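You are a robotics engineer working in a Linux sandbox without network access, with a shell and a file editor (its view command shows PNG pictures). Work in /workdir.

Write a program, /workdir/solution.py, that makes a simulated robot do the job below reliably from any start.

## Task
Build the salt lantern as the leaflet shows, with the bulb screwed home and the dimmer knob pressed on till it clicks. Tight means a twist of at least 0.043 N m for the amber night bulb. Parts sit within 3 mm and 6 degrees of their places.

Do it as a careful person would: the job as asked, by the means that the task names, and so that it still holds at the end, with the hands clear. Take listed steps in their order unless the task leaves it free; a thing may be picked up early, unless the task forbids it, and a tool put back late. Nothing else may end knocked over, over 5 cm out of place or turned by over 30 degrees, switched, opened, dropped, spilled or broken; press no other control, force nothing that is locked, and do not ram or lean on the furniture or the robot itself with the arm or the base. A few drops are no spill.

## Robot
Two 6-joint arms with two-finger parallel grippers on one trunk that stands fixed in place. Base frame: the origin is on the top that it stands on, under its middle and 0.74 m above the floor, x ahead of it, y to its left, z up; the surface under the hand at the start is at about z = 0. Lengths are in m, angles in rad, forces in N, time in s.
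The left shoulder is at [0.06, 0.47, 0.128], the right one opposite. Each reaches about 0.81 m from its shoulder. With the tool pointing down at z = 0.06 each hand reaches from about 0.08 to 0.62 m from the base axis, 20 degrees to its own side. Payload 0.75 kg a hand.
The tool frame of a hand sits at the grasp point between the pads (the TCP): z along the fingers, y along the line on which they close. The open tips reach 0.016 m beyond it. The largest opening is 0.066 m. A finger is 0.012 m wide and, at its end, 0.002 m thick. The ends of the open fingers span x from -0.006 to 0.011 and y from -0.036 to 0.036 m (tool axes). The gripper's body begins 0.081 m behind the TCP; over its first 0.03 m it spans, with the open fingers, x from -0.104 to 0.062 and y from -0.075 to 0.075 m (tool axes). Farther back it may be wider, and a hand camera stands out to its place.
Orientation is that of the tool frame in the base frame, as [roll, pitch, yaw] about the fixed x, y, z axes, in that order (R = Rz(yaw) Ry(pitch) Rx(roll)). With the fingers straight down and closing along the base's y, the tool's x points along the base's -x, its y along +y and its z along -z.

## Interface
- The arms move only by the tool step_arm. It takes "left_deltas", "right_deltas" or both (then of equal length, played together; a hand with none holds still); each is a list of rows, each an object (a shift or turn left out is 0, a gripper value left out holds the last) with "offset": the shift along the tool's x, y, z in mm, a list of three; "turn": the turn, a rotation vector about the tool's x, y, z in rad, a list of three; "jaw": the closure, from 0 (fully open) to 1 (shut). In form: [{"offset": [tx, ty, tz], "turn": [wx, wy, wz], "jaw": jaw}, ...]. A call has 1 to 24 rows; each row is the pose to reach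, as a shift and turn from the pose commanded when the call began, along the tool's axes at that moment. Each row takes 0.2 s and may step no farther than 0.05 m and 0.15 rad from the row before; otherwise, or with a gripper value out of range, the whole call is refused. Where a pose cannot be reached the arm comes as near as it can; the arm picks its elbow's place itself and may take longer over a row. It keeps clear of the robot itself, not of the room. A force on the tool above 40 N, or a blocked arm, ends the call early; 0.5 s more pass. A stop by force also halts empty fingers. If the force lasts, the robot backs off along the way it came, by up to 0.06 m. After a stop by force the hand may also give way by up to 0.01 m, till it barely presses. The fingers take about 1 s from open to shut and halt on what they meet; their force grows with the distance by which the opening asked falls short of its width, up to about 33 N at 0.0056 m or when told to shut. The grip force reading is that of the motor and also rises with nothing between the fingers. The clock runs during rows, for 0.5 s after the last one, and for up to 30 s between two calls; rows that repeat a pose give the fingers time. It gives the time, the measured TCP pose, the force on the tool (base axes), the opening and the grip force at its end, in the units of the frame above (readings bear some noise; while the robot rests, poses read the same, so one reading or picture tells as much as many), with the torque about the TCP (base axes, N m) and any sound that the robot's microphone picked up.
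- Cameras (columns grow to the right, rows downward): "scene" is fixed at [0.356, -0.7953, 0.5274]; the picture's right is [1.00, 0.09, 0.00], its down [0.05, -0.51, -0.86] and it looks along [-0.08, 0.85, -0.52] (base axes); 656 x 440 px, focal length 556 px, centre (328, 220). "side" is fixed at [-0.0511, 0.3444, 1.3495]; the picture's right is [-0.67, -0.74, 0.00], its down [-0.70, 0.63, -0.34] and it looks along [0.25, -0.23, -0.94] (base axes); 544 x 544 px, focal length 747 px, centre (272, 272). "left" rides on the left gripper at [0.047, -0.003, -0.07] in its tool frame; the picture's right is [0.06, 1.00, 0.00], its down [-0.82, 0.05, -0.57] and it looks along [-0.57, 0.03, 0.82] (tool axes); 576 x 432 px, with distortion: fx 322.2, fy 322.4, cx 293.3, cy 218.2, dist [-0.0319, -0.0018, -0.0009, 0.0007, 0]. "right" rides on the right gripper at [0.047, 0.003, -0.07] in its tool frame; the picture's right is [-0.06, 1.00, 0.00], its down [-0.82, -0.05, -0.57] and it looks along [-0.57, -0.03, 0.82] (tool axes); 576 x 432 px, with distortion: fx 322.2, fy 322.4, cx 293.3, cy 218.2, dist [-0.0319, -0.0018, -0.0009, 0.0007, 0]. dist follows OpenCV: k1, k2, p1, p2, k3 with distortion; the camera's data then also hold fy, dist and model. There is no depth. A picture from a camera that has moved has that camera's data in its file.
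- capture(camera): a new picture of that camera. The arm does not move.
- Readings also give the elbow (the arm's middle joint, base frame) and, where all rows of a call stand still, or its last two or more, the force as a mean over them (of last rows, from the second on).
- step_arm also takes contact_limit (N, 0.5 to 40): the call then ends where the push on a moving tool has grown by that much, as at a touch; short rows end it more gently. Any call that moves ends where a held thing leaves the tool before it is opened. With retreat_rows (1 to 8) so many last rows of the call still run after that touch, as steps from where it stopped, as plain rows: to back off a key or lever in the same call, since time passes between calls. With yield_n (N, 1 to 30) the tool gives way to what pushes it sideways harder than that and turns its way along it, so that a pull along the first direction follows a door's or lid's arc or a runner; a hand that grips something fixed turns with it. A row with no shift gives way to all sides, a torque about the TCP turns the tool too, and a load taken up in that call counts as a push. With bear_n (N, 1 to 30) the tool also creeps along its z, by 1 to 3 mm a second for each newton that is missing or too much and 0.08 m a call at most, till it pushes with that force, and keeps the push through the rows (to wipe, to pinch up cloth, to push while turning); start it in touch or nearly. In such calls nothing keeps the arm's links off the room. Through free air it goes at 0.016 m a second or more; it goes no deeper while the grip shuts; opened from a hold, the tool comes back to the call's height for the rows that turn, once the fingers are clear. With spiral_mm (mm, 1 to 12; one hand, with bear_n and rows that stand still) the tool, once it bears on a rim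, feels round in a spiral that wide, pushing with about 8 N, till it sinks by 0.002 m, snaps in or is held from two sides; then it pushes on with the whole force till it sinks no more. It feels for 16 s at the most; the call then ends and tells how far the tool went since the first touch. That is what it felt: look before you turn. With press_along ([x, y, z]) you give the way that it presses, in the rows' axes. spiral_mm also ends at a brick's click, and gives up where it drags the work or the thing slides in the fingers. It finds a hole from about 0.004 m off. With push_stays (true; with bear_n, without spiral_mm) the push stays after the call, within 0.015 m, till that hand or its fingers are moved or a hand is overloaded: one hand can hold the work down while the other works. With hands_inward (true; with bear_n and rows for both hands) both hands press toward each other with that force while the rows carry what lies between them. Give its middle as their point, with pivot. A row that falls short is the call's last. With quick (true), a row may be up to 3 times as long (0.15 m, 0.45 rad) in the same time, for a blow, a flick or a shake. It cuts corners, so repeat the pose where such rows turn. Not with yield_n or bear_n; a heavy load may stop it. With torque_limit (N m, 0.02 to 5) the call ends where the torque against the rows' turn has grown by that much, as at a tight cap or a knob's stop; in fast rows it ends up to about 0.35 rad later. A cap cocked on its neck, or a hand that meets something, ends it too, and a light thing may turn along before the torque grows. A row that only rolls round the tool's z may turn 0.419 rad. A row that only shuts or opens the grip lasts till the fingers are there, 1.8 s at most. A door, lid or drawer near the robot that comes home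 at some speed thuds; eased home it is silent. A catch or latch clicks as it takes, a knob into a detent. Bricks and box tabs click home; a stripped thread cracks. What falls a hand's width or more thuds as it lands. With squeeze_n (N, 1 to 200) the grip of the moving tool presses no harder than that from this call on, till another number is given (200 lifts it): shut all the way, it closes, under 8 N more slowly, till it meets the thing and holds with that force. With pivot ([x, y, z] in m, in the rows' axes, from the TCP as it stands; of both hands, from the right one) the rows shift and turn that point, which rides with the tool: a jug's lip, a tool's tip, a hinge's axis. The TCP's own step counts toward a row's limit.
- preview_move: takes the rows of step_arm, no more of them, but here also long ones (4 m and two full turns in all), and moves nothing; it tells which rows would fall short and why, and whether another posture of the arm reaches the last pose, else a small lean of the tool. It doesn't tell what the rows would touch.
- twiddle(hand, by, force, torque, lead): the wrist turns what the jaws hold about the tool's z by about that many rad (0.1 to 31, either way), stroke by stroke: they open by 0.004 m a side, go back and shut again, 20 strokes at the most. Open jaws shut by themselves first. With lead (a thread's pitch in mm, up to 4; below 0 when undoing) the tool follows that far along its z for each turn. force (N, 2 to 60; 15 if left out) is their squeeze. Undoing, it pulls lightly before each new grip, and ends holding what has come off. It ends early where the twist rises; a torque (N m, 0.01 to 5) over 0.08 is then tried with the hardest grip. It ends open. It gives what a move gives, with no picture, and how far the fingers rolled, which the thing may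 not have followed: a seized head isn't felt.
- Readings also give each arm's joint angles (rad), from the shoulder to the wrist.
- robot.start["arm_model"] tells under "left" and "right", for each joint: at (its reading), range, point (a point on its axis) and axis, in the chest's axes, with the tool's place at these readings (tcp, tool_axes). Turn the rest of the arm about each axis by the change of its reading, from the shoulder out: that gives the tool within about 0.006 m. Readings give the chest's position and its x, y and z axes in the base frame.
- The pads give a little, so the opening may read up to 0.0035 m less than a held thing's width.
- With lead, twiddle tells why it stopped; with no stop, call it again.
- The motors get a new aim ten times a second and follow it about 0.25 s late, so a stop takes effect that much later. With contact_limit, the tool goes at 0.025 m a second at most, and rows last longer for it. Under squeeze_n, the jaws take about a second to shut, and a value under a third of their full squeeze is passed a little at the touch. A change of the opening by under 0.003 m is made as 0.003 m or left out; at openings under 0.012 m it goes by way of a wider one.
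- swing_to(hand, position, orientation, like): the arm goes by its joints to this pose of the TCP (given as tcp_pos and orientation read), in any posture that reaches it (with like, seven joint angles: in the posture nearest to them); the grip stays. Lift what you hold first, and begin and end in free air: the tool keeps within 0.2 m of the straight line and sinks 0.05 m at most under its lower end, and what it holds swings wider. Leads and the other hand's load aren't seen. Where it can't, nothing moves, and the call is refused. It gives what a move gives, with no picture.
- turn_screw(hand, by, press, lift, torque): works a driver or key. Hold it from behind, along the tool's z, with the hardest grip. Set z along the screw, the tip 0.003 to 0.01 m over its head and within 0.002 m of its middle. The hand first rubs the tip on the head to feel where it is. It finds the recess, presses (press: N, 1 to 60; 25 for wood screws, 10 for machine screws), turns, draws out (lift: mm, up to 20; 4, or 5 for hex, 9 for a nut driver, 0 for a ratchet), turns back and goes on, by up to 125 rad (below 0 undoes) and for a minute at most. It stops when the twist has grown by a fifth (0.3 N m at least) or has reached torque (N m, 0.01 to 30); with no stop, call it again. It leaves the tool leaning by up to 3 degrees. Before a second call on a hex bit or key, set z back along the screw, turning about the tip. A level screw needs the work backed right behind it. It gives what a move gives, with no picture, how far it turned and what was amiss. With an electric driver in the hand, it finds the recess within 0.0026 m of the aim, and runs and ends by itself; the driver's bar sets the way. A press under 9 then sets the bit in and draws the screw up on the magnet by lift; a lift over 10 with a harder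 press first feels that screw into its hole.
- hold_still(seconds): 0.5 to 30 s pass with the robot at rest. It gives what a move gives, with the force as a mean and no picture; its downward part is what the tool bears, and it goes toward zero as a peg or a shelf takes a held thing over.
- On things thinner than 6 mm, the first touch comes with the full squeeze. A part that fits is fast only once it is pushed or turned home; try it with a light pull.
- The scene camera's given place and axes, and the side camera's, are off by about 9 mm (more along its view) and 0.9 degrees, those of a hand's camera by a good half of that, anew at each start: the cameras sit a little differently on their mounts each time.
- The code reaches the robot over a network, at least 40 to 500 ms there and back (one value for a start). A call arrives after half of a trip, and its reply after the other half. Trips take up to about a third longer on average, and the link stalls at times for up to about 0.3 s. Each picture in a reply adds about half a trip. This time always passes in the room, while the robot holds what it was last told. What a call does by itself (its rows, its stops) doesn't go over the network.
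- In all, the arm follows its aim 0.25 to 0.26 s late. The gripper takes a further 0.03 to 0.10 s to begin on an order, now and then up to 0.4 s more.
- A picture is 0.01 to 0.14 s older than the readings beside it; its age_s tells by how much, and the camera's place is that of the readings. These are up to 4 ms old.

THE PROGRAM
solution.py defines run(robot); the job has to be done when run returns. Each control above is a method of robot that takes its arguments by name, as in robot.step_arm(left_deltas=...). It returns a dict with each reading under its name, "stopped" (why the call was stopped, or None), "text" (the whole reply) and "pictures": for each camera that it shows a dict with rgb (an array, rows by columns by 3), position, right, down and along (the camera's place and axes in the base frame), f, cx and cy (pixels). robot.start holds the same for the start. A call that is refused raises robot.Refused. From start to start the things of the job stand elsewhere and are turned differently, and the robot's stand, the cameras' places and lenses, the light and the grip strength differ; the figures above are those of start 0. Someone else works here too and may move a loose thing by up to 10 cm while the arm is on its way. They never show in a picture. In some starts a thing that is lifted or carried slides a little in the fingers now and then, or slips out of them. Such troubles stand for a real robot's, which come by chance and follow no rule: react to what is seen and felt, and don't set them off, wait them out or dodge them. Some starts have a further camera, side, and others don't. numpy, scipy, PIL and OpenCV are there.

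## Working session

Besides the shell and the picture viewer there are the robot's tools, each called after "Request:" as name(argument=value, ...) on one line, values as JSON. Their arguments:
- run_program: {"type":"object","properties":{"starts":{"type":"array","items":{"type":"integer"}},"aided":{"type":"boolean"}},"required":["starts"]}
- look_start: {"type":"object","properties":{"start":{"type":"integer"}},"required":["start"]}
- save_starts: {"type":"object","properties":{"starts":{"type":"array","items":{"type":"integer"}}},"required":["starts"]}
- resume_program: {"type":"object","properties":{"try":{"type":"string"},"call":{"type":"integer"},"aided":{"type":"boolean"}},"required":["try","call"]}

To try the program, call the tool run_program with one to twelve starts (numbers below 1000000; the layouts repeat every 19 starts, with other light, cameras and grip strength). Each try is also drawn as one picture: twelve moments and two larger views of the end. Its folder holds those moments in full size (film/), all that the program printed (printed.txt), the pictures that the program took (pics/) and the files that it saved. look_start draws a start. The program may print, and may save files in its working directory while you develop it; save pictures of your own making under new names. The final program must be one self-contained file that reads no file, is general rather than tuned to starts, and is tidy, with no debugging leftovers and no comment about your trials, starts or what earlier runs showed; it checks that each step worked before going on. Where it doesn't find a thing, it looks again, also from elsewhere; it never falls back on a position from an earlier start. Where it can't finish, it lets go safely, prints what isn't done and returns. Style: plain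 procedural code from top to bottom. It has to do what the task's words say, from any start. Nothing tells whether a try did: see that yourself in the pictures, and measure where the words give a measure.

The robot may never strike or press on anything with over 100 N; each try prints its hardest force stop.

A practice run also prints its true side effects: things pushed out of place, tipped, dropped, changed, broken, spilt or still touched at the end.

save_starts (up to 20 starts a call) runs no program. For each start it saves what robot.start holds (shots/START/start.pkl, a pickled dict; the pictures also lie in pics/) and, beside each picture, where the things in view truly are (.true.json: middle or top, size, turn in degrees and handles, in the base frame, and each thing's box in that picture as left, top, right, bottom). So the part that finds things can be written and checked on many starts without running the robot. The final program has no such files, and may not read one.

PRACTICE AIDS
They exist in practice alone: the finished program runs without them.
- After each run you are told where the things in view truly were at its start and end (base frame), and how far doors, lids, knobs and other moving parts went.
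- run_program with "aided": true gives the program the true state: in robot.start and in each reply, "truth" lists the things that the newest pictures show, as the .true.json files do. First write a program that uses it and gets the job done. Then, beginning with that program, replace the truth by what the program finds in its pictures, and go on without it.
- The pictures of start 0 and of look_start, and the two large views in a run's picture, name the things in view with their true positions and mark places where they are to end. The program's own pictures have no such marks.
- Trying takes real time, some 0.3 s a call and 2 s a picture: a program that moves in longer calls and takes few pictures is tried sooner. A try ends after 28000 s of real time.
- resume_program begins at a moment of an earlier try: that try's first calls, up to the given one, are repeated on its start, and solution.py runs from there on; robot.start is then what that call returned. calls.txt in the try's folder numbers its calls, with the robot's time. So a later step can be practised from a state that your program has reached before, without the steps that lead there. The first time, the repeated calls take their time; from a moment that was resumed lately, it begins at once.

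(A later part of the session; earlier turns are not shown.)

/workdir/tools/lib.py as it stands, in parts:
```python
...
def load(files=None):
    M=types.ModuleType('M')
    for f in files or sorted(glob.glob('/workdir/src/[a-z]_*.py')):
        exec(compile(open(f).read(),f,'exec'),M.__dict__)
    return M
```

```bash
cd /workdir && cat tools/base.py tools/geo.py tools/g2.py tools/fing.py tools/cal2.py tools/lib.py tools/dbg.py tools/data.py tools/table.py
```

```text
import numpy as np, cv2, pickle, time
from scipy.spatial.transform import Rotation as Rot
def rpy(o): return Rot.from_euler('xyz',o).as_matrix()
def rv(v): return Rot.from_rotvec(v).as_matrix()
def Rz(a): return rv([0,0,a])
def Ry(a): return rv([0,a,0])
def Rx(a): return rv([a,0,0])
DOWN=np.diag([-1.,1,-1])
S={}
LOG=[]
def note(r,tag=''):
    for k,v in r.items():
        if k not in('pictures',): S[k]=v
    LOG.append((tag,r))
    return r
def pose(h): return np.array(S[h+'_tcp_pos']),rpy(S[h+'_orientation'])
def move(robot,h,p,R,jaw=None,speed=0.04,**kw):
    p0,R0=pose(h)
    d=R0.T@(np.array(p)-p0); w=Rot.from_matrix(R0.T@R).as_rotvec()
    n=int(max(1,np.ceil(np.linalg.norm(d)/speed),np.ceil(np.linalg.norm(w)/0.14)))
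    if n>24:
        move(robot,h,p0+(np.array(p)-p0)/2,R0@rv(w/2),jaw,speed,**kw); return move(robot,h,p,R,jaw,speed,**kw)
    rows=[{'offset':list(map(float,d*1000*(i+1)/n)),'turn':list(map(float,w*(i+1)/n))} for i in range(n)]
    if jaw is not None:
        for r in rows: r['jaw']=jaw
    t=time.time()
    r=note(robot.step_arm(**{h+'_deltas':rows},**kw),'move')
    p1,R1=pose(h)
    print('move',h,np.round(p,4),'err',np.round((p1-p)*1000,1),np.round(np.degrees(Rot.from_matrix(R1@R.T).as_rotvec()),1),r['stopped'],'t',r['time'],'F',r[h+'_force'],list(r.get('pictures',{})),round(time.time()-t,2))
    return r
def cap(robot,c,tag=''):
    t=time.time()
    r=note(robot.capture(camera=c),'cap'+tag); print('cap',c,tag,round(time.time()-t,2),list(r['pictures'])); return r
def dump():
    pickle.dump(LOG,open('log.pkl','wb'))
SH={'left':np.array([0.06,0.47,0.128]),'right':np.array([0.06,-0.47,0.128])}
SG={'left':np.array([-1,1,1,-1,1,-1.]),'right':np.ones(6)}
LO=np.array([-3.054,-1.815,0.035,-3.054,-1.833,-3.054]);HI=np.array([3.054,1.222,3.107,3.054,2.199,3.054])
L1=np.hypot(0.05955,0.3);A1=np.arctan2(0.05955,0.3);L2=0.3;L3=0.1998
def fk(h,q):
    R0=Rz(q[0]);R1=R0@Ry(q[1]);R2=R1@Ry(q[2]);R=R2@Rz(q[3])@Ry(q[4])@Rz(q[5])
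    return SH[h]+R1@[0.05955,0,0.3]+R2[:,2]*L2+R[:,2]*L3,R
def ik(h,p,R):
    w=np.array(p)-R[:,2]*L3-SH[h];r=np.hypot(w[0],w[1]);d=np.linalg.norm(w)
    c=(d*d-L1*L1-L2*L2)/(2*L1*L2)
    if abs(c)>1: return None
    e=np.arccos(c);q0=np.arctan2(w[1],w[0])
    q1=np.arctan2(r,w[2])-np.arctan2(L2*np.sin(e),L1+L2*np.cos(e))-A1;q2=e+A1
    M=(Rz(q0)@Ry(q1+q2)).T@R
    return np.array([q0,q1,q2,np.arctan2(M[1,2],M[0,2]),np.arccos(np.clip(M[2,2],-1,1)),np.arctan2(M[2,1],-M[2,0])])
def joints(r,h): return np.array(r[h+'_joint angles'])[[0,1,3,4,5,6]]*SG[h]
CMD={}
def cmd(robot,h,p,R,jaw=None,speed=0.04,rest=0,tag='cmd',**kw):
    if h not in CMD: CMD[h]=pose(h)
    p0,R0=CMD[h];p=np.array(p,float)
    d=R0.T@(p-p0); w=Rot.from_matrix(R0.T@R).as_rotvec()
    n=int(max(1,np.ceil(np.linalg.norm(d)/speed),np.ceil(np.linalg.norm(w)/0.14)))
    if n+rest>24:
        cmd(robot,h,p0+(p-p0)/2,R0@rv(w/2),jaw,speed,0,tag,**kw); return cmd(robot,h,p,R,jaw,speed,rest,tag,**kw)
    rows=[{'offset':list(map(float,d*1000*min(1,(i+1)/n))),'turn':list(map(float,w*min(1,(i+1)/n)))} for i in range(n+rest)]
    if jaw is not None:
        for r in rows: r['jaw']=jaw
    r=robot.step_arm(**{h+'_deltas':rows},**kw)
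    CMD[h]=(p,R); r['cmd']=(h,p,R); note(r,tag)
    if r['stopped'] or 'out of reach' in r['text']: print('!!',r['stopped'],r['text'].split('right_elbow')[1][:300])
    return r
def tool(az,tilt,flip=False):
    R=Rz(az)@Ry(-tilt)@DOWN
    return R@Rz(np.pi) if flip else R
import sys;sys.path.insert(0,'tools')
from data import *;from mont import *;from dbg import *;import lib,time,pickle
M=lib.load(['src/a_math.py','src/b_edges.py']);globals().update({k:v for k,v in M.__dict__.items() if k[0]!='_'})
np.set_printoptions(precision=2,suppress=True,linewidth=160)
G0=dict(pw=164,pb=82,pf=118,hs=53,hw=27.5,sy=97,sr=3,sh=8,so=10.5,si=7.2,soh=28,ph=28,
 rx=49,ry=-185,rw=104,rd=104,rh=21,rhw=27.5,rs=35,stx=-85,sty=-130,stw=40,sth=21,sthr=7.3,
 tx=1,ty=176,tw=190,td=120,th=21,slw=14,sll=92,
 roh=54,ror=4.7,roc=21.7,roW=146,
 poH=116,poW=26,g0=-5,g1=9,gd=5,pin=1.5,pinr=3.5,pinh=10,tL=90,tT=12,tH=100,mw=280,ml=840)
def models(G):
    g=type('g',(),{k:v*MM for k,v in G.items()})
    C=[(1,1),(-1,1),(-1,-1),(1,-1)]
    cy=(g.pb-g.pf)/2
    plinth=shape([prism(rectangle(0,cy,g.pw,g.pb+g.pf),-g.ph,0,4.1*MM,False)]+[pit(rectangle(a*g.hs,b*g.hs,g.hw,g.hw),0,2.6*MM) for a,b in C]+
        [circle(0,0,g.soh,g.so,20,wall=1),circle(0,0,g.soh,g.si,16),circle(0,-g.sy,g.sh,g.sr,8,wall=1)],
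        [block(0,cy,g.pw,g.pb+g.pf,-g.ph,0),rod(0,0,g.so,0,g.soh),rod(0,-g.sy,g.sr,0,g.sh)],[lathe(0,0,[(g.so,0),(g.so,g.soh)],3*MM),lathe(0,-g.sy,[(g.sr,0),(g.sr,g.sh)],2.2*MM)])
    board=shape([pit(rectangle(0,0,g.mw,g.ml),.006),prism(rectangle(g.rx,g.ry,g.rw,g.rd),.006,g.rh,4.1*MM,False),prism(rectangle(g.stx,g.sty,g.stw,g.stw),.006,g.sth,3.1*MM,False),circle(g.stx,g.sty,g.sth,g.sthr,12),
        prism(rectangle(g.tx,g.ty,g.tw,g.td),.006,g.th,4.1*MM,False)]+[pit(rectangle(g.rx+a*g.rs,g.ry+b*g.rs,g.rhw,g.rhw),g.rh,4*MM) for a,b in C],
        [block(g.rx,g.ry,g.rw,g.rd,0,g.rh),block(g.stx,g.sty,g.stw,g.stw,0,g.sth),block(g.tx,g.ty,g.tw,g.td,0,g.th)])
    w=g.poW/2
    out=[(-w,-w),(w,-w),(w,w),(g.g1,w),(g.g1,w-g.gd),(g.g0,w-g.gd),(g.g0,w),(-w,w),(-w,-g.g0),(-w+g.gd,-g.g0),(-w+g.gd,-g.g1),(-w,-g.g1)]
    post=shape([prism(out,0,g.poH,2.7*MM,False),circle(g.pin,-g.pin,g.poH+g.pinh,g.pinr,10,wall=1)],
        [block(g.gd/2,-g.gd/2,2*w-g.gd,2*w-g.gd,0,g.poH),block((-w+g.g0)/2,(w-g.g0)/2,w+g.g0,w+g.g0,0,g.poH),block((w+g.g1)/2,0,w-g.g1,2*w,0,g.poH),block(0,-(w+g.g1)/2,2*w,w-g.g1,0,g.poH),rod(g.pin,-g.pin,g.pinr,g.poH,g.poH+g.pinh)],
        [lathe(g.pin,-g.pin,[(g.pinr,g.poH),(g.pinr,g.poH+g.pinh)],2.6*MM)])
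    tile=shape([prism(rectangle(0,0,g.tT,g.tL),0,g.tH,3.1*MM,False)],[block(0,0,g.tT,g.tL,0,g.tH)])
    roof=shape([prism(rectangle(0,0,g.roW,g.roW),0,.012,4.1*MM,False),circle(0,0,.012,g.roc,30)]+[circle(a*g.roh,b*g.roh,.012,g.ror,10) for a,b in C],[block(0,0,g.roW,g.roW,0,.012)])
    return dict(plinth=plinth,board=board,post=post,tile=tile,roof=roof)
def world(truth,F):
    sc={}
    for k,t in enumerate(truth):
        n=t['name'].split()[-1];x,y,_=t['centre'];z=t['foot_top_z'][0];a=t['yaw']*DEG
        if n not in F: continue
        T=flat(x,y,z,a)@shift(0,.018,.028) if n=='plinth' else flat(x,y,z,a+np.pi/2)
        sc[n+str(k)]=frame(T,0,F[n]);sc[n+str(k)]['kind']=n
    return sc
def blind(view):
    view['blind']=cv2.dilate(cv2.morphologyEx((view['image'].max(2)<42).astype(np.uint8),cv2.MORPH_OPEN,np.ones((17,17))),np.ones((11,11)))
def locate(sc,view):
    sc['cam']=frame(view['given'],doubt_of(12,12,5,5));best=None
    for g in camera_guesses(sc,'cam',view,42,6*DEG,6):
        sc['cam']['at']=view['given']@g
        fit(sc,{'cam':view},(12,8,4,3))
        s=sc['cam']['support']
        if best is None or s>best[0]: best=(s,sc['cam']['at'])
    sc['cam']['at']=best[1];return best
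if __name__=='__main__':
    F=models(G0);V=views('runs/004_start0');ims=[];R=[]
    for i in (12,24,47,19,2,9):
        v=V[i];view=make_view(v['pic']);blind(view);sc=world(v['truth'],F)
        best=locate(sc,view)
        print(i,best[0],six_of(inv(view['given'])@best[1])*[1e3,1e3,1e3,57,57,57])
        ims.append(draw(M,sc,'cam',view,1.1));R.append((view,best[1]))
    mont(ims,3,1,'v/a.png')
    B=flat(.35,.026,0,0)
    mont([rectify(M,*R[0],flat(.35,.027,0,-90*DEG),-90,90,-125,95,.034,3),rectify(M,*R[1],B,-140,120,-280,-80,.021,3),rectify(M,*R[3],B,-10,110,-250,-120,.122,5)],3,1,'v/b.png')
import sys;sys.path.insert(0,'tools')
from geo import *
import bundle
from base import rpy
def tcp(r,h): return pose(r[h+'_tcp_pos'],rpy(r[h+'_orientation']))
def fshape(s):
    m=np.array([1,s,1])*MM;n=np.array([.7,0,-.7])
    A,I,B,C,D=[np.array(p)*m for p in((7.42,2.21,16),(7.42,0,16),(-2.32,0,16),(-26.12,6.61,-50),(14.79,17.69,-20))]
    return shape([edge(A,D,n,n,1e-4),edge(I,B,n,n,1e-4)[6:36:3],edge(B,C,n,n,1e-4)],[])
def mount_of(v):
    h=v['cam'];view=make_view(v['pic']);m=inv(tcp(v['read'],h))@view['given']
    sc={'mount':frame(m,doubt_of(3,5,.4,.4))}
    for s in(-1,1): sc[str(s)]=frame(shift(0,s*v['read'][h+'_finger_gap']/2,0),0,fshape(s))
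    best=None
    for d in [(a,b,c) for a in(-4,0,4) for b in(-4,0,4) for c in(-6,0,6)]:
        sc['mount']['at']=m@shift(*np.array(d)*MM);fit(sc,{'mount':view},(14,6,3))
        if best is None or sc['mount']['support']>best[0]: best=(sc['mount']['support'],sc['mount']['at'])
    return best[1]
def fmask(view,mount,gap):
    m=np.zeros_like(view['blind'])
    for s in(-1,1):
        P=(np.array([(-30.4,7.8,-62),(-2.3,0,16),(7.4,0,16),(7.4,2.2,16),(14.8,17.7,-20),(17,19,-21),(17,75,-21)])+[0,gap*500,0])*[1,s,1]*MM
        px=project(view,apply(inv(mount),P));px=np.vstack([px,[288+s*900,px[-1,1]],[288+s*900,900],[px[0,0],900]])
        cv2.fillPoly(m,[np.rint(px).astype(np.int32)],1)
    view['blind']=cv2.dilate(m,np.ones((9,9)))
if __name__=='__main__':
    G=dict(G0,hs=54,hw=27,rx=48,rw=120,rd=120,stx=-81,sty=-145,pin=0,rhw=28,pinr=4,pinh=12,poH=114,sy=96,tx=0,ty=175,so=10.5)
    F=models(G);probs=[];meta=[]
    for i in(0,2,4):
        V=views(f'runs/004_start{i}');sc=world(V[0]['truth'],F);vs={};cams={}
        mt={'right':mount_of(V[24]),'left':mount_of(V[47])}
        for k,v in enumerate(V):
            if k in(23,46):continue
            view=make_view(v['pic']);fmask(view,mt[v['cam']],v['read'][v['cam']+'_finger_gap'])
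            s,T=locate(sc,view);c=sc.pop('cam')
            if s>0.6: cams['c%d'%k]=c;vs['c%d'%k]=view
            else: print('bad',i,k,s)
        for n,f in sc.items(): f['doubt']=doubt_of(.6,.02,.01,.5) if f['kind'] not in('board',) else doubt_of(.6,.001,.001,.3)
        sc.update(cams);probs.append((sc,vs));meta.append((V,mt))
    keys=[k for k in G if k not in('pw','ph','rh','sth','th','slw','sll','roW','tL','tH','mw','ml','pin','soh')]
    for it in range(7):
        for sc,vs in probs: fit(sc,vs,(4,) if it<3 else (3,))
        G,sd=bundle.step(M,probs,models,G,keys,{},reach=4 if it<3 else 3,blur=1.6 if it<3 else .9)
    for sc,vs in probs: fit(sc,vs,(3,));print(np.array([f['support'] for f in sc.values()]))
    print({k:round(float(v),2) for k,v in G.items()})
    for sc,vs in probs:
        b=[f for f in sc.values() if f.get('kind')=='board'][0]['at']
        print([(f['kind'],(six_of(inv(b)@f['at'])*[1e3,1e3,1e3,57,57,57])[[0,1,5]].round(1).tolist()) for f in sc.values() if 'kind' in f])
    pickle.dump([dict(mt=mt,obs=[(V[int(n[1:])]['cam'],V[int(n[1:])]['read'],vs[n]['given'],sc[n]['at'],sc[n]['spread'],sc[n]['support']) for n in vs]) for (sc,vs),(V,mt) in zip(probs,meta)],open('v/cams.pkl','wb'))
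    sc,vs=probs[1];mont([draw(M,sc,n,vs[n],1.6) for n in list(vs)[3::11][:4]],2,1,'v/a.png')
import sys;sys.path.insert(0,'tools')
from geo import *
import bundle
from scipy.optimize import least_squares
from base import rpy
def tcp(r,h): return pose(r[h+'_tcp_pos'],rpy(r[h+'_orientation']))
V=views('runs/004_start2');v=V[24];view=make_view(v['pic']);mount=inv(tcp(v['read'],'right'))@view['given']
print(mount*1000)
obs={(-1,66):[(172,165),(180,193),(101,432),(0,226)],(1,66):[(396,154),(392,183),(479,432),(576,205)],(-1,33):[(226,163),(232,191),(177,432),(0,256)],(1,33):[(340,157),(339,186),(400,432),(538,237)]}
def res(x):
    A,B=x[:3],x[3:6];C=np.r_[x[6:8],-50];D=np.r_[x[8:10],-20];cam=mount@nudge(np.r_[x[10:13]*MM,0,0,0]);r=list(x[10:13]/2)
    for (s,g),o in obs.items():
        P=project(view,apply(inv(cam),(np.array([A,B,C,D])+[0,g/2,0])*[1,s,1]*MM));o=np.array(o,float)
        cr=lambda a,b:a[0]*b[1]-a[1]*b[0]
        r+=list(P[0]-o[0])+list(P[1]-o[1])+[cr(unit(P[2]-P[1]),o[2]-P[1]),cr(unit(P[3]-P[0]),o[3]-P[0])]
    return r
s=least_squares(res,[5,0,16,-5,0,16,-20,0,20,10,0,0,0]);print(s.x,s.cost);x=s.x
G=dict(ax=6.3,ay=2.5,az=16,ix=6.3,iy=0.3,bx=-3.66,by=0.11,bz=16,cx=-27.1,cy=6.56,dx=13.7,dy=18)
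def fmodels(G):
    out={}
    for s in(-1,1):
        m=np.array([1,s,1])*MM;A=np.array([G['ax'],G['ay'],G['az']])*m;I=np.array([G['ix'],G['iy'],G['az']])*m;B=np.array([G['bx'],G['by'],G['bz']])*m;C=np.array([G['cx'],G['cy'],-50])*m;D=np.array([G['dx'],G['dy'],-20])*m
        n=np.array([.7,0,-.7])
        out['f%d'%s]=shape([edge(A,D,n,n,1e-4),edge(I,B,n,n,1e-4)[6:36:3],edge(B,C,n,n,1e-4)],[])
    return out
F=fmodels(G);probs=[]
def prob(items):
    sc={};vs={}
    for k,(pic,r,h) in enumerate(items):
        vw=make_view(pic);m=inv(tcp(r,h))@vw['given']
        if k==0: sc['mount']=frame(m,doubt_of(2.5,4,.4,.4));
        vs['c%d'%k]=vw
    return sc,vs
P=[]
for i in range(19):
    s=pickle.load(open(f'shots/{i}/start.pkl','rb'))
    for h in('left','right'): P.append([(s['pictures'][h],s,h)])
for i in(0,2,4):
    V=views(f'runs/004_start{i}');P+=[[(V[k]['pic'],V[k]['read'],V[k]['cam']) for k in ks] for ks in((22,24),(45,47))]
# each picture gets its own far-away copy of the hand, all tied by one inverse mount
for items in P:
    sc={};vs={}
    for k,(pic,r,h) in enumerate(items):
        vw=make_view(pic);m=inv(tcp(r,h))@vw['given']
        if k==0: sc['mount']=frame(m,doubt_of(2.5,4,.4,.4))
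        sc['c%d'%k]=frame(shift(0,0,0),parent='mount');vs['c%d'%k]=vw;vw['k']=k
        for s in(-1,1):
            sc['f%d_%d'%(s,k)]=frame(shift(0,s*r[h+'_finger_gap']/2,0),0,F['f%d'%s]);sc['f%d_%d'%(s,k)]['kind']='f%d'%s
    probs.append((sc,vs))
ve=M.visible_edges
M.visible_edges=lambda sc,c,v,names=None: ve(sc,c,v,[n for n in sc if n.endswith('_%d'%v['k'])])
for sc,vs in probs:
    best=None
    for d in [(a,b,c) for a in(-4,0,4) for b in(-4,0,4) for c in(-5,0,5)]:
        sc['mount']['at']=sc['mount']['guess']@shift(*np.array(d)*MM);fit(sc,vs,(14,6))
        s=np.mean([f['support'] for n,f in sc.items() if n[0]=='f'])
        if best is None or s>best[0]: best=(s,sc['mount']['at'])
    sc['mount']['at']=best[1]
for it in range(12):
    for sc,vs in probs: fit(sc,vs,(6,3))
    G,sd=bundle.step(M,probs,fmodels,G,[k for k in G if k not in('ix','az','bz')],{},reach=5 if it<5 else 3,blur=2 if it<5 else .9);G['ix']=G['ax']
for sc,vs in probs: fit(sc,vs,(3,3))
print({k:round(float(v),2) for k,v in G.items()},{k:round(float(v),2) for k,v in sd.items()})
E=np.array([six_of(inv(sc['mount']['guess'])@sc['mount']['at'])*[1e3,1e3,1e3,57,57,57] for sc,vs in probs])
print(E.mean(0),E.std(0),np.abs(E).max(0));print(np.array([np.mean([f['support'] for n,f in sc.items() if n[0]=='f']) for sc,vs in probs]))
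print(E[[0,1,4,5,8,9]]);print(E[-6:]);print(np.sqrt(np.diag(probs[-1][0]['mount']['spread']))*[1e3,1e3,1e3,57,57,57]);print(np.sqrt(np.diag(probs[0][0]['mount']['spread']))*[1e3,1e3,1e3,57,57,57])
mont([draw(M,sc,'c0',vs['c0'],1.5) for sc,vs in probs[-3:-1]],2,1,'v/a.png')
import sys;sys.path.insert(0,'tools')
from geo import *
import base
from base import rpy,ik,fk,Rz,Ry,SH
np.set_printoptions(precision=2,suppress=True,linewidth=190,formatter={'float':lambda x:f'{x:6.2f}'})
D=pickle.load(open('v/cams.pkl','rb'))
def links(h,q):
    R0=Rz(q[0]);R1=R0@Ry(q[1]);R2=R1@Ry(q[2]);R3=R2@Rz(q[3]);R4=R3@Ry(q[4]);R5=R4@Rz(q[5])
    s=SH[h];e=s+R1@[0.05955,0,0.3];w=e+R2[:,2]*.3;t=w+R5[:,2]*.1998
    ax=[R0[:,2],R1[:,1],R2[:,1],R3[:,2],R4[:,1],R5[:,2]];pt=[s,s,e,w,w,w]
    J=np.array([np.r_[np.cross(a,t-p),a] for a,p in zip(ax,pt)]).T
    masses=[(.8,s+(e-s)*.7,1),(.9,e+(w-e)*.55,2),(.85,w+(t-w)*.4,5)]
    tau=np.array([sum(np.cross(c-pt[j],[0,0,-9.8*m])@ax[j] for m,c,k in masses if k>=j) for j in range(6)])
    return J,tau,t,R5,(R0,R1,R2,R3,R4),(s,s,e,w,w)
def feats(h,q,dirs,which):
    J,tau,t,R,Rs,ps=links(h,q);F=[];sd=[]
    def rigid(R_,p): return np.array([np.r_[a,0,0,0] for a in R_.T]+[np.r_[np.cross(a,t-p),a] for a in R_.T]).T
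    F.append(J);sd+=[.05]*6
    if 'f' in which: F.append((J*tau)[:,1:5]);sd+=[.02]*4
    if 'b' in which: F.append(rigid(np.eye(3),SH[h]));sd+=[.004]*3+[.01]*3
    if 't' in which: F.append(rigid(R,t));sd+=[.002]*3+[.01]*3
    if 'g' in which: F.append(J*(q-[0,0,1.2,0,1.4,0]));sd+=[.01]*6
    if 'd' in which: F.append(J*dirs);sd+=[.005]*6
    if 'l' in which:
        for R_,p in zip(Rs,ps): F.append(rigid(R_,p));sd+=[.002]*3+[.01]*3
    return np.hstack(F),np.array(sd)
for which in('','f','b','t','bt','fb','ft','fbt','fbtg','fbtd','fbtl'):
  out=[]
  for d in D:
    for h in('right','left'):
        A=[];b=[];prev=None
        for cam,r,given,T,S,sup in d['obs']:
            if cam!=h:continue
            tool=T@inv(d['mt'][h]);R=rpy(r[h+'_orientation']);q=ik(h,r[h+'_tcp_pos'],R)
            F,sd=feats(h,q,np.sign(q-prev) if prev is not None else q*0,which);prev=q
            A.append(F);b.append(np.r_[tool[:3,3]-r[h+'_tcp_pos'],rotvec(tool[:3,:3]@R.T)])
        W=np.array([1/.0003]*3+[1/.002]*3);A=np.array(A)*W[:,None];b=np.array(b)*W
        def sol(k):
            a=A[k].reshape(-1,len(sd));return np.linalg.solve(a.T@a+np.diag(1/sd**2),a.T@b[k].ravel())
        n=len(A);e=np.array([(b[i]-A[i]@sol(np.arange(n)!=i))/W for i in range(n)])
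        out.append(np.sqrt((e**2).mean(0))*[1e3,1e3,1e3,57,57,57])
        if which=='fbt': print('   ',h,sol(np.arange(n)>=0)*1e3)
  print(which,np.mean(out,0))
import glob,types,sys
def load(files=None):
    M=types.ModuleType('M')
    for f in files or sorted(glob.glob('/workdir/src/[a-z]_*.py')):
        exec(compile(open(f).read(),f,'exec'),M.__dict__)
    return M
import numpy as np,cv2
def draw(M,scene,cam,view,scale=2,all_=False):
    a=cv2.resize(np.ascontiguousarray(view['rgb'][:,:,::-1]),None,fx=scale,fy=scale,interpolation=cv2.INTER_CUBIC)
    a=(255*(a/255.)**0.8).astype(np.uint8)
    for p in M.match(scene,{cam:view},3):
        gap,bel,spots,seen,_=M.misfit(scene,{cam:view},p,0.9)
        px=(M.project(view,seen)+0.5)*scale-0.5
        for (x,y),b in zip(px,bel):
            cv2.circle(a,(int(x*8),int(y*8)),int(8*0.55*scale),(0,255,0) if b>0.5 else (255,0,255),-1,cv2.LINE_AA,3)
    return a
def rectify(M,view,cam,T,x0,x1,y0,y1,z,ppm=4,grid=10):
    xs=np.arange(x0,x1,1/ppm)+0.5/ppm;ys=np.arange(y1,y0,-1/ppm)-0.5/ppm
    X,Y=np.meshgrid(xs,ys);P=np.stack([X/1000,Y/1000,np.full_like(X,z)],-1)
    px=M.project(view,M.apply(M.inv(cam)@T,P)).astype(np.float32)
    a=cv2.remap(np.ascontiguousarray(view['rgb'][:,:,::-1]),px[...,0],px[...,1],cv2.INTER_CUBIC)
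    a=(255*(a/255.)**0.8).astype(np.uint8)
    if grid:
        b=a.copy()
        for x in np.arange(np.ceil(x0/grid)*grid,x1,grid):
            i=int((x-x0)*ppm);b[:,i]=(0,255,255) if x==0 else (255,255,0)
            if x%(2*grid)==0: cv2.putText(a,f'{x:.0f}',(i+1,a.shape[0]-3),0,0.35,(255,255,255),1); cv2.putText(b,f'{x:.0f}',(i+1,a.shape[0]-3),0,0.35,(255,255,255),1)
        for y in np.arange(np.floor(y0/grid+1)*grid,y1,grid):
            i=int((y1-y)*ppm);b[i]=(0,255,255) if y==0 else (255,255,0)
            if y%(2*grid)==0: cv2.putText(a,f'{y:.0f}',(1,i-1),0,0.35,(255,255,255),1);cv2.putText(b,f'{y:.0f}',(1,i-1),0,0.35,(255,255,255),1)
        a=cv2.addWeighted(a,0.65,b,0.35,0)
    return a
import pickle,numpy as np
def views(run,cams=('left','right')):
    L=pickle.load(open(run+'/log.pkl','rb'));last=None;out=[]
    for t,r in L:
        if 'left_tcp_pos' in r: last=r
        for c,p in r.get('pictures',{}).items():
            if c in cams: out.append(dict(cam=c,pic=p,read=last,truth=L[0][1].get('truth'),tag=t))
    return out
import pickle,json,glob,numpy as np,cv2
def truth(i):
    T={}
    for f in glob.glob(f'shots/{i}/pics/*.true.json'):
        for t in json.load(open(f))['things']:
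            T[(t['name'],tuple(t['centre']))]=t
    return list(T.values())
if __name__=='__main__':
  for i in range(19):
    T=truth(i); g=lambda n:[t for t in T if n in t['name']][0]
    print(i,*[f"{n}:{g(n)['centre'][0]:.3f},{g(n)['centre'][1]:.3f},{g(n)['centre'][2]:.3f} y{g(n)['yaw']:.0f} t{g(n)['tilt']}|" for n in ['board','leaflet','plinth','bulb','knob','refl','dome']])
```

View /workdir/start0/pics/000_scene.png

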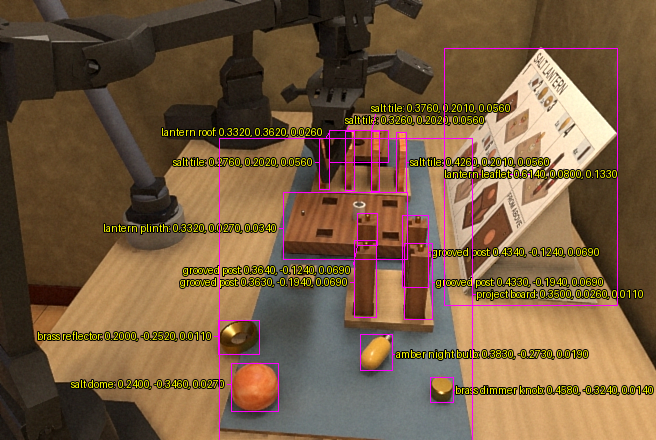

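View /workdir/start0/pics/000_right.png

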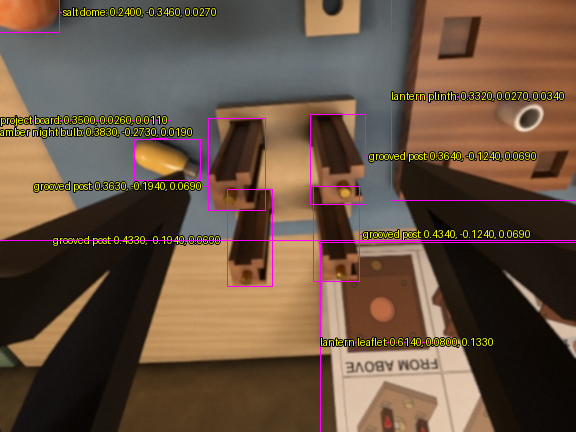

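```bash
cd /workdir && python3 tools/table.py; cat shots/0/pics/000_side.true.json | head -c 3500; ls runs/* | head -50
```

```text
0 board:0.350,0.026,0.011 y-90 t0| leaflet:0.614,0.080,0.133 y-92 t0| plinth:0.332,0.027,0.034 y-90 t0| bulb:0.383,-0.273,0.019 y68 t90| knob:0.458,-0.324,0.014 y37 t0| refl:0.200,-0.252,0.011 y133 t11| dome:0.240,-0.346,0.027 y77 t0|
1 board:0.356,0.050,0.011 y-90 t0| leaflet:0.618,0.028,0.133 y-90 t0| plinth:0.304,0.042,0.034 y12 t0| bulb:0.434,-0.283,0.019 y44 t90| knob:0.488,-0.254,0.014 y-160 t0| refl:0.218,-0.157,0.012 y-29 t0| dome:0.237,-0.296,0.027 y-46 t0|
2 board:0.345,0.000,0.011 y-90 t0| leaflet:0.623,0.023,0.133 y-90 t0| plinth:0.340,-0.007,0.034 y100 t0| bulb:0.482,-0.254,0.019 y-106 t90| knob:0.394,-0.278,0.014 y101 t0| refl:0.216,-0.237,0.012 y-37 t0| dome:0.258,-0.323,0.027 y-63 t0|
3 board:0.358,0.096,0.011 y-90 t0| leaflet:0.611,0.100,0.133 y-90 t0| plinth:0.325,0.108,0.034 y-100 t0| bulb:0.383,-0.314,0.019 y155 t90| knob:0.204,-0.020,0.008 y-113 t0| refl:0.241,-0.134,0.012 y18 t0| dome:0.239,-0.249,0.027 y-99 t0|
4 board:0.306,0.000,0.011 y-90 t0| leaflet:0.567,0.030,0.133 y-89 t0| plinth:0.261,0.007,0.034 y-174 t0| bulb:0.119,-0.193,0.013 y11 t90| knob:0.413,-0.284,0.014 y-40 t0| refl:0.082,-0.208,0.006 y4 t0| dome:0.184,-0.365,0.027 y120 t0|
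5 board:0.298,0.009,0.011 y-91 t0| leaflet:0.566,0.035,0.133 y-90 t0| plinth:0.315,-0.011,0.034 y96 t0| bulb:0.314,-0.299,0.019 y-86 t90| knob:0.342,-0.362,0.014 y-178 t0| refl:0.134,-0.241,0.009 y23 t7| dome:0.193,-0.357,0.027 y-139 t0|
6 board:0.350,0.053,0.011 y-91 t0| leaflet:0.616,0.064,0.133 y-92 t0| plinth:0.332,0.053,0.034 y-91 t0| bulb:0.418,-0.353,0.019 y-142 t90| knob:0.372,-0.336,0.014 y54 t0| refl:0.216,-0.159,0.012 y176 t0| dome:0.195,-0.256,0.025 y61 t14|
7 board:0.306,0.100,0.011 y-90 t0| leaflet:0.563,0.184,0.133 y-89 t0| plinth:0.255,0.133,0.034 y90 t0| bulb:0.359,-0.288,0.019 y-175 t90| knob:0.179,-0.058,0.014 y-143 t0| refl:0.172,-0.143,0.012 y84 t0| dome:0.210,-0.280,0.027 y-162 t0|
8 board:0.356,-0.049,0.011 y-90 t0| leaflet:0.621,-0.090,0.133 y-90 t0| plinth:0.331,-0.048,0.034 y-112 t0| bulb:0.314,-0.300,0.019 y-28 t90| knob:0.355,-0.377,0.014 y-175 t0| refl:0.107,-0.251,0.006 y134 t0| dome:0.222,-0.399,0.027 y-175 t0|
9 board:0.307,0.010,0.011 y-90 t0| leaflet:0.562,-0.021,0.133 y-90 t0| plinth:0.264,0.010,0.034 y178 t0| bulb:0.177,-0.175,0.019 y-162 t90| knob:0.261,-0.297,0.014 y6 t0| refl:0.165,-0.271,0.011 y-177 t12| dome:0.201,-0.365,0.027 y8 t0|
10 board:0.307,0.003,0.011 y-90 t0| leaflet:0.567,-0.008,0.133 y-90 t0| plinth:0.289,0.003,0.034 y-90 t0| bulb:0.103,-0.128,0.013 y47 t90| knob:0.388,-0.265,0.014 y-15 t0| refl:0.195,-0.248,0.012 y176 t0| dome:0.207,-0.366,0.027 y171 t0|
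11 board:0.306,0.000,0.011 y-90 t0| leaflet:0.564,-0.024,0.133 y-91 t0| plinth:0.288,0.000,0.034 y-90 t0| bulb:0.139,0.091,0.013 y-155 t90| knob:0.410,-0.381,0.014 y-52 t0| refl:0.042,-0.220,0.006 y-109 t0| dome:0.159,-0.355,0.026 y132 t18|
12 board:0.346,0.048,0.011 y-90 t0| leaflet:0.606,0.045,0.133 y-88 t0| plinth:0.328,0.048,0.034 y-90 t0| bulb:0.566,-0.211,0.013 y-156 t90| knob:0.471,-0.186,0.014 y-80 t0| refl:0.184,-0.252,0.009 y30 t7| dome:0.275,-0.272,0.027 y-90 t0|
13 board:0.308,0.108,0.011 y-90 t0| leaflet:0.561,0.100,0.133 y-90 t0| plinth:0.329,0.079,0.034 y96 t0| bulb:0.235,-0.294,0.019 y52 t90| knob:0.443,-0.248,0.014 y52 t0| refl:0.111,-0.101,0.006 y-58 t0| dome:0.218,-0.176,0.027 y164 t0|
14 board:0.346,0.057,0.011 y-89 t0| leaflet:0.617,0.043,0.133 y-89 t0| plinth:0.328,0.056,0.034 y-89 t0| bulb:0.304,-0.352,0.019 y36 t90| knob:0.386,-0.334,0.014 y146 t0| refl:0.226,-0.187,0.012 y37 t0| dome:0.221,-0.302,0.027 y141 t0|
15 board:0.306,0.000,0.011 y-90 t0| leaflet:0.567,0.001,0.133 y-89 t0| plinth:0.269,-0.002,0.034 y10 t0| bulb:0.292,-0.312,0.019 y95 t90| knob:0.214,-0.406,0.014 y-12 t0| refl:0.184,-0.202,0.012 y-109 t0| dome:0.236,-0.320,0.027 y-90 t0|
16 board:0.306,-0.050,0.011 y-90 t0| leaflet:0.564,-0.123,0.133 y-89 t0| plinth:0.262,-0.042,0.034 y-96 t0| bulb:0.434,-0.290,0.019 y149 t90| knob:0.261,-0.330,0.014 y23 t0| refl:0.144,-0.286,0.009 y-52 t7| dome:0.182,-0.376,0.027 y120 t0|
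17 board:0.356,-0.050,0.011 y-90 t0| leaflet:0.617,-0.078,0.133 y-91 t0| plinth:0.338,-0.050,0.034 y-90 t0| bulb:0.202,-0.168,0.013 y-87 t90| knob:0.448,-0.382,0.014 y-115 t0| refl:0.214,-0.293,0.012 y136 t13| dome:0.257,-0.424,0.027 y95 t0|
18 board:0.306,0.100,0.011 y-90 t0| leaflet:0.564,0.089,0.133 y-89 t0| plinth:0.252,0.121,0.034 y95 t0| bulb:0.352,-0.218,0.019 y-90 t90| knob:0.320,-0.169,0.014 y109 t0| refl:0.202,-0.126,0.012 y-172 t0| dome:0.202,-0.222,0.027 y-132 t0|
{"time_s": 0.0, "things": [{"name": "lantern plinth", "centre": [0.332, 0.027, 0.034], "size": [0.164, 0.2, 0.056], "yaw": -90.0, "tilt": 0, "foot_top_z": [0.006, 0.062], "box": [217, 205, 328, 337]}, {"name": "brass reflector", "centre": [0.2, -0.252, 0.011], "size": [0.052, 0.052, 0.012], "yaw": 133.0, "tilt": 11, "foot_top_z": [-0.002, 0.023], "box": [399, 216, 426, 244]}, {"name": "grooved post", "centre": [0.364, -0.124, 0.069], "size": [0.026, 0.026, 0.126], "yaw": -90.0, "tilt": 0, "foot_top_z": [0.006, 0.132], "box": [298, 178, 319, 220]}, {"name": "grooved post", "centre": [0.363, -0.194, 0.069], "size": [0.026, 0.026, 0.126], "yaw": -90.0, "tilt": 0, "foot_top_z": [0.006, 0.132], "box": [324, 156, 347, 198]}, {"name": "grooved post", "centre": [0.434, -0.124, 0.069], "size": [0.026, 0.026, 0.126], "yaw": -90.0, "tilt": 0, "foot_top_z": [0.006, 0.132], "box": [274, 153, 294, 196]}, {"name": "grooved post", "centre": [0.433, -0.194, 0.069], "size": [0.026, 0.026, 0.126], "yaw": -90.0, "tilt": 0, "foot_top_z": [0.006, 0.132], "box": [300, 131, 321, 174]}, {"name": "salt tile", "centre": [0.276, 0.202, 0.056], "size": [0.09, 0.012, 0.1], "yaw": -90.0, "tilt": 0, "foot_top_z": [0.006, 0.106], "box": [184, 321, 229, 371]}, {"name": "salt tile", "centre": [0.326, 0.202, 0.056], "size": [0.09, 0.012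, 0.1], "yaw": -90.0, "tilt": 0, "foot_top_z": [0.006, 0.106], "box": [187, 300, 212, 340]}, {"name": "salt tile", "centre": [0.376, 0.201, 0.056], "size": [0.09, 0.012, 0.1], "yaw": -90.0, "tilt": 0, "foot_top_z": [0.006, 0.106], "box": [146, 303, 158, 326]}, {"name": "salt tile", "centre": [0.426, 0.201, 0.056], "size": [0.09, 0.012, 0.1], "yaw": -90.0, "tilt": 0, "foot_top_z": [0.006, 0.106], "box": [129, 260, 169, 311]}, {"name": "lantern roof", "centre": [0.332, 0.362, 0.026], "size": [0.146, 0.146, 0.012], "yaw": -90.0, "tilt": 0, "foot_top_z": [0.02, 0.032], "box": [62, 330, 149, 439]}, {"name": "salt dome", "centre": [0.24, -0.346, 0.027], "size": [0.054, 0.054, 0.042], "yaw": 77.0, "tilt": 0, "foot_top_z": [0.006, 0.049], "box": [418, 170, 446, 198]}, {"name": "amber night bulb", "centre": [0.383, -0.273, 0.019], "size": [0.026, 0.026, 0.06], "yaw": 68.0, "tilt": 90, "foot_top_z": [0.006, 0.032], "box": [345, 156, 370, 166]}, {"name": "brass dimmer knob", "centre": [0.458, -0.324, 0.014], "size": [0.026, 0.026, 0.016], "yaw": 37.0, "tilt": 0, "foot_top_z": [0.006, 0.022]}, {"name": "project board", "centre": [0.35, 0.026, 0.011], "size": [0.84, 0.28, 0.021], "yaw": -90.0, "tilt": 0, "foot_top_z": [0.0, 0.021], "box": [32, 119, 459, 450]}, {"name": "lantern leaflet", "centre": [0.614, 0.08, 0.133], "size": [0.42, 0.193, 0.265], "yaw": -92.0, "tilt": 0, "foot_top_z": [0.0, 0.265], "box": [0, 33, 258, 289]}]}runs/002_start2:
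pics

runs/003_start2:
calls.txt
film
film.png
log.pkl
pics
printed.txt
solution.py

runs/004_start0:
calls.txt
film
film.png
log.pkl
pics
printed.txt
solution.py

runs/004_start2:
calls.txt
film
film.png
log.pkl
pics
printed.txt
solution.py

runs/004_start4:
calls.txt
film
film.png
log.pkl
pics
printed.txt
solution.py

runs/005_start4:
calls.txt
film
film.png
log.pkl
pics
printed.txt
solution.py
```

```bash
cd /workdir && python3 tools/cal2.py; cat runs/005_start4/calls.txt | head -8; python3 - <<'E'
import pickle
L=pickle.load(open('runs/005_start4/log.pkl','rb'))
print(L[5][1]['text']); print(L[5][1].keys())
E
```

```text
 [  0.93   1.01   0.77   0.18   0.20   0.11]
f [  0.74   0.88   0.62   0.18   0.21   0.12]
b [  0.59   0.57   0.43   0.13   0.12   0.11]
t [  0.70   0.59   0.73   0.13   0.15   0.08]
bt [  0.32   0.34   0.38   0.09   0.10   0.07]
fb [  0.48   0.52   0.36   0.10   0.12   0.09]
ft [  0.65   0.49   0.57   0.16   0.13   0.08]
    right [ -5.83  -8.97   9.73  20.25 -14.01  -0.79  -0.02  -1.91   2.16  -1.02  -2.54  -0.74  -2.40   2.03   4.76  -0.23   1.18   0.01  -1.07  -1.59  -0.24  -0.03]
    left [ -3.86 -10.86 -30.65  18.83   2.99 -27.92  -0.04   7.21  -8.33  -6.32   0.01  -0.08   1.23   9.33  11.29  -0.15   0.76   0.04   0.01   1.67   2.17  -1.12]
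    right [  8.24  -2.16   8.92 -39.20 -22.22  -4.51  -0.21  -3.74  -0.74  -3.83  -7.90   2.82  -3.64  -1.32   4.74   0.33   1.02  -0.25  -2.32  -1.91   0.85  -0.18]
    left [-24.27  -5.51 -56.80  77.91 -27.99  40.54   0.44  12.11  -1.79 -15.60  -6.19  -3.61  -0.62  10.43   4.17  -0.97   0.70  -0.15  -0.84   3.04   3.07   1.62]
    right [ -4.16 -18.34  24.85  19.94 -10.05  76.33   0.08  -5.97   3.24   5.27  -1.23  -1.39  -1.74  -0.41  12.88  -0.17   0.89   0.42   0.18  -0.53   2.16   3.05]
    left [  2.15  -2.65 -47.67  -3.94   4.81  34.58   0.46  12.05   5.06  -6.65   0.48   0.21   1.95   4.03  -3.49   0.09   0.76  -0.20   0.87   1.66   2.83   1.38]
fbt [  0.33   0.33   0.35   0.09   0.10   0.07]
fbtg [  0.34   0.30   0.33   0.09   0.10   0.06]
fbtd [  0.34   0.32   0.37   0.09   0.10   0.07]
fbtl [  0.30   0.25   0.33   0.08   0.10   0.06]
1 2.0 s step_arm
2 5.0 s step_arm
3 5.9 s step_arm
4 6.8 s step_arm
5 7.8 s step_arm
6 8.7 s step_arm
7 9.6 s step_arm
8 10.5 s step_arm
time: 7.8
left_tcp_pos: [0.2515, 0.3801, 0.2685]
left_orientation: [-3.137, 0.002, 3.14]
left_force: [1.5, -1.2, 0.0]
left_wrist_torque: [-0.02, -0.07, -0.01]
left_finger_gap: 0.066
left_gripper_force: 0.1
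left_joint angles: [0.436, -0.48, 0.0, 1.894, 0.005, 1.724, 0.435]
left_elbow: [-0.0182, 0.506, 0.4219]
right_tcp_pos: [0.3008, -0.0021, 0.1694]
right_orientation: [-3.131, 0.393, -1.944]
right_force: [-0.8, -2.8, -0.4]
right_wrist_torque: [-0.08, 0.04, 0.02]
right_finger_gap: 0.066
right_gripper_force: 0.1
right_joint angles: [1.082, 0.326, 0.0, 1.377, 0.04, 1.049, -0.127]
right_elbow: [0.132, -0.335, 0.3928]
right joints allow a turn about the tool's z of: [3.142, -2.793]
chest position: [-0.0, -0.0001, 0.128]
chest axes: [[1.0, 0.0, 0.0], [0.0, 1.0, 0.0], [0.0, 0.0, 1.0]]
dict_keys(['stopped', 'text', 'time', 'left_tcp_pos', 'left_orientation', 'left_force', 'left_wrist_torque', 'left_finger_gap', 'left_gripper_force', 'left_joint angles', 'left_elbow', 'right_tcp_pos', 'right_orientation', 'right_force', 'right_wrist_torque', 'right_finger_gap', 'right_gripper_force', 'right_joint angles', 'right_elbow', "right joints allow a turn about the tool's z of", 'chest position', 'chest axes', 'pictures', 'cmd'])
```

```bash
cd /workdir && cat solution.py | tail -32; cat tools/bundle.py; cat tools/mont.py
```

```text
    return np.array([q0,q1,q2,np.arctan2(M[1,2],M[0,2]),np.arccos(np.clip(M[2,2],-1,1)),np.arctan2(M[2,1],-M[2,0])])
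def joints(r,h): return np.array(r[h+'_joint angles'])[[0,1,3,4,5,6]]*SG[h]
CMD={}
def cmd(robot,h,p,R,jaw=None,speed=0.04,rest=0,tag='cmd',**kw):
    if h not in CMD: CMD[h]=pose(h)
    p0,R0=CMD[h];p=np.array(p,float)
    d=R0.T@(p-p0); w=Rot.from_matrix(R0.T@R).as_rotvec()
    n=int(max(1,np.ceil(np.linalg.norm(d)/speed),np.ceil(np.linalg.norm(w)/0.14)))
    if n+rest>24:
        cmd(robot,h,p0+(p-p0)/2,R0@rv(w/2),jaw,speed,0,tag,**kw); return cmd(robot,h,p,R,jaw,speed,rest,tag,**kw)
    rows=[{'offset':list(map(float,d*1000*min(1,(i+1)/n))),'turn':list(map(float,w*min(1,(i+1)/n)))} for i in range(n+rest)]
    if jaw is not None:
        for r in rows: r['jaw']=jaw
    r=robot.step_arm(**{h+'_deltas':rows},**kw)
    CMD[h]=(p,R); r['cmd']=(h,p,R); note(r,tag)
    if r['stopped'] or 'out of reach' in r['text']: print('!!',r['stopped'],r['text'].split('right_elbow')[1][:300])
    return r
def tool(az,tilt,flip=False):
    R=Rz(az)@Ry(-tilt)@DOWN
    return R@Rz(np.pi) if flip else R
def run(robot):
    note(robot.start,'start')
    h='right'
    cmd(robot,'left',[0.25,0.38,0.27],tool(0,0))
    p=np.array([0.30,0.0,0.17]);R=tool(1.2,0.4)
    cmd(robot,h,p,R,rest=2)
    q0=ik(h,p,R)
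    seq=list(range(0,40,2))+list(range(40,-40,-2))+list(range(-40,2,2))
    for s in seq:
        q=q0+s*1e-3*np.array([.4,1,-1,.6,.6,.6])
        cmd(robot,h,*fk(h,q),tag='ramp')
    dump()
import numpy as np
from scipy.spatial import cKDTree
def step(M,problems,models,G,keys,sd,reach=3,blur=0.9):
    """one Gauss-Newton step on shared shape parameters, frames marginalised"""
    F0=models(G);Fs=[models({**G,k:G[k]+1e-3}) for k in keys]
    H=np.diag(1/np.array([sd.get(k,3.) for k in keys])**2);b=np.zeros(len(keys))
    for scene,views in problems:
        free=[n for n,f in scene.items() if f['doubt'].any()];slot={n:slice(6*i,6*i+6) for i,n in enumerate(free)}
        st=np.concatenate([1/np.maximum(scene[n]['doubt'],1e-7)**2 for n in free]);N=len(st);K=len(keys)
        A=np.zeros((N+K,N+K));A[:N,:N]=np.diag(st);g=np.zeros(N+K)
        g[:N]=-st*np.concatenate([M.six_of(M.inv(scene[n]['guess'])@scene[n]['at']) for n in free])
        fr={n:M.world_of(scene,n) for n in free}
        for pair in M.match(scene,views,reach):
            gap,bel,spots,seen,cam=M.misfit(scene,views,pair,blur)
            sl=pair['normals']*views[pair['camera']]['focal']/seen[:,2:];sl=np.c_[sl,-(sl*seen[:,:2]).sum(1)/seen[:,2]]@cam[:3,:3].T
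            rows=np.zeros((len(gap),N+K))
            for sg,end in((1,pair['name']),(-1,pair['camera'])):
                for n in M.chain(scene,end):
                    if n in slot:
                        R,o=fr[n][:3,:3],fr[n][:3,3];rows[:,slot[n]]+=sg*np.hstack([sl@R,np.cross(spots-o,sl)@R])
            kind=scene[pair['name']].get('kind')
            if kind in F0:
                W=M.world_of(scene,pair['name']);eye=(M.inv(W)@cam)[:3,3]
                for j,F in enumerate(Fs):
                    if np.array_equal(F[kind]['edges'],F0[kind]['edges']) and np.array_equal(F[kind]['turned'],F0[kind]['turned']): continue
                    P=M.outline_of(F[kind],eye)[0];d,i=cKDTree(P).query(pair['points'])
                    dp=(P[i]-pair['points'])*(d<2e-5)[:,None]/1e-3
                    rows[:,N+j]=((dp@W[:3,:3].T)*sl).sum(1)
            w=bel/(0.7+0.5*blur)**2
            A+=rows.T@(rows*w[:,None]);g+=rows.T@(w*gap)
        X=np.linalg.solve(A[:N,:N],np.c_[A[:N,N:],g[:N]])
        H+=A[N:,N:]-A[N:,:N]@X[:,:-1];b+=g[N:]-A[N:,:N]@X[:,-1]
    d=np.linalg.solve(H,b);s=np.sqrt(np.diag(np.linalg.inv(H)))
    G=dict(G)
    for k,x in zip(keys,d): G[k]+=x
    F=models(G)
    for scene,_ in problems:
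        for f in scene.values():
            if f.get('kind') in F: f['form']=F[f['kind']]
    return G,dict(zip(keys,s))
import sys,cv2,numpy as np
def mont(ims,cols,scale=1,out='v/m.png',labels=None):
    o=[]
    for i,a in enumerate(ims):
        a=cv2.resize(a,None,fx=scale,fy=scale,interpolation=cv2.INTER_CUBIC if scale>1 else cv2.INTER_AREA)
        if labels: cv2.putText(a,str(labels[i]),(5,18),0,0.55,(0,255,0),1,cv2.LINE_AA)
        o.append(a)
    H=max(a.shape[0] for a in o);W=max(a.shape[1] for a in o)
    o=[np.pad(a,((0,H-a.shape[0]),(0,W-a.shape[1]),(0,0))) for a in o]
    while len(o)%cols:o.append(o[0]*0)
    cv2.imwrite(out,np.vstack([np.hstack(o[i:i+cols]) for i in range(0,len(o),cols)]))
if __name__=='__main__':
    out,cols,scale=sys.argv[1],int(sys.argv[2]),float(sys.argv[3]); fs=sys.argv[4:]
    mont([cv2.imread(f) for f in fs],cols,scale,out,[f.split('/')[-1] for f in fs])
```

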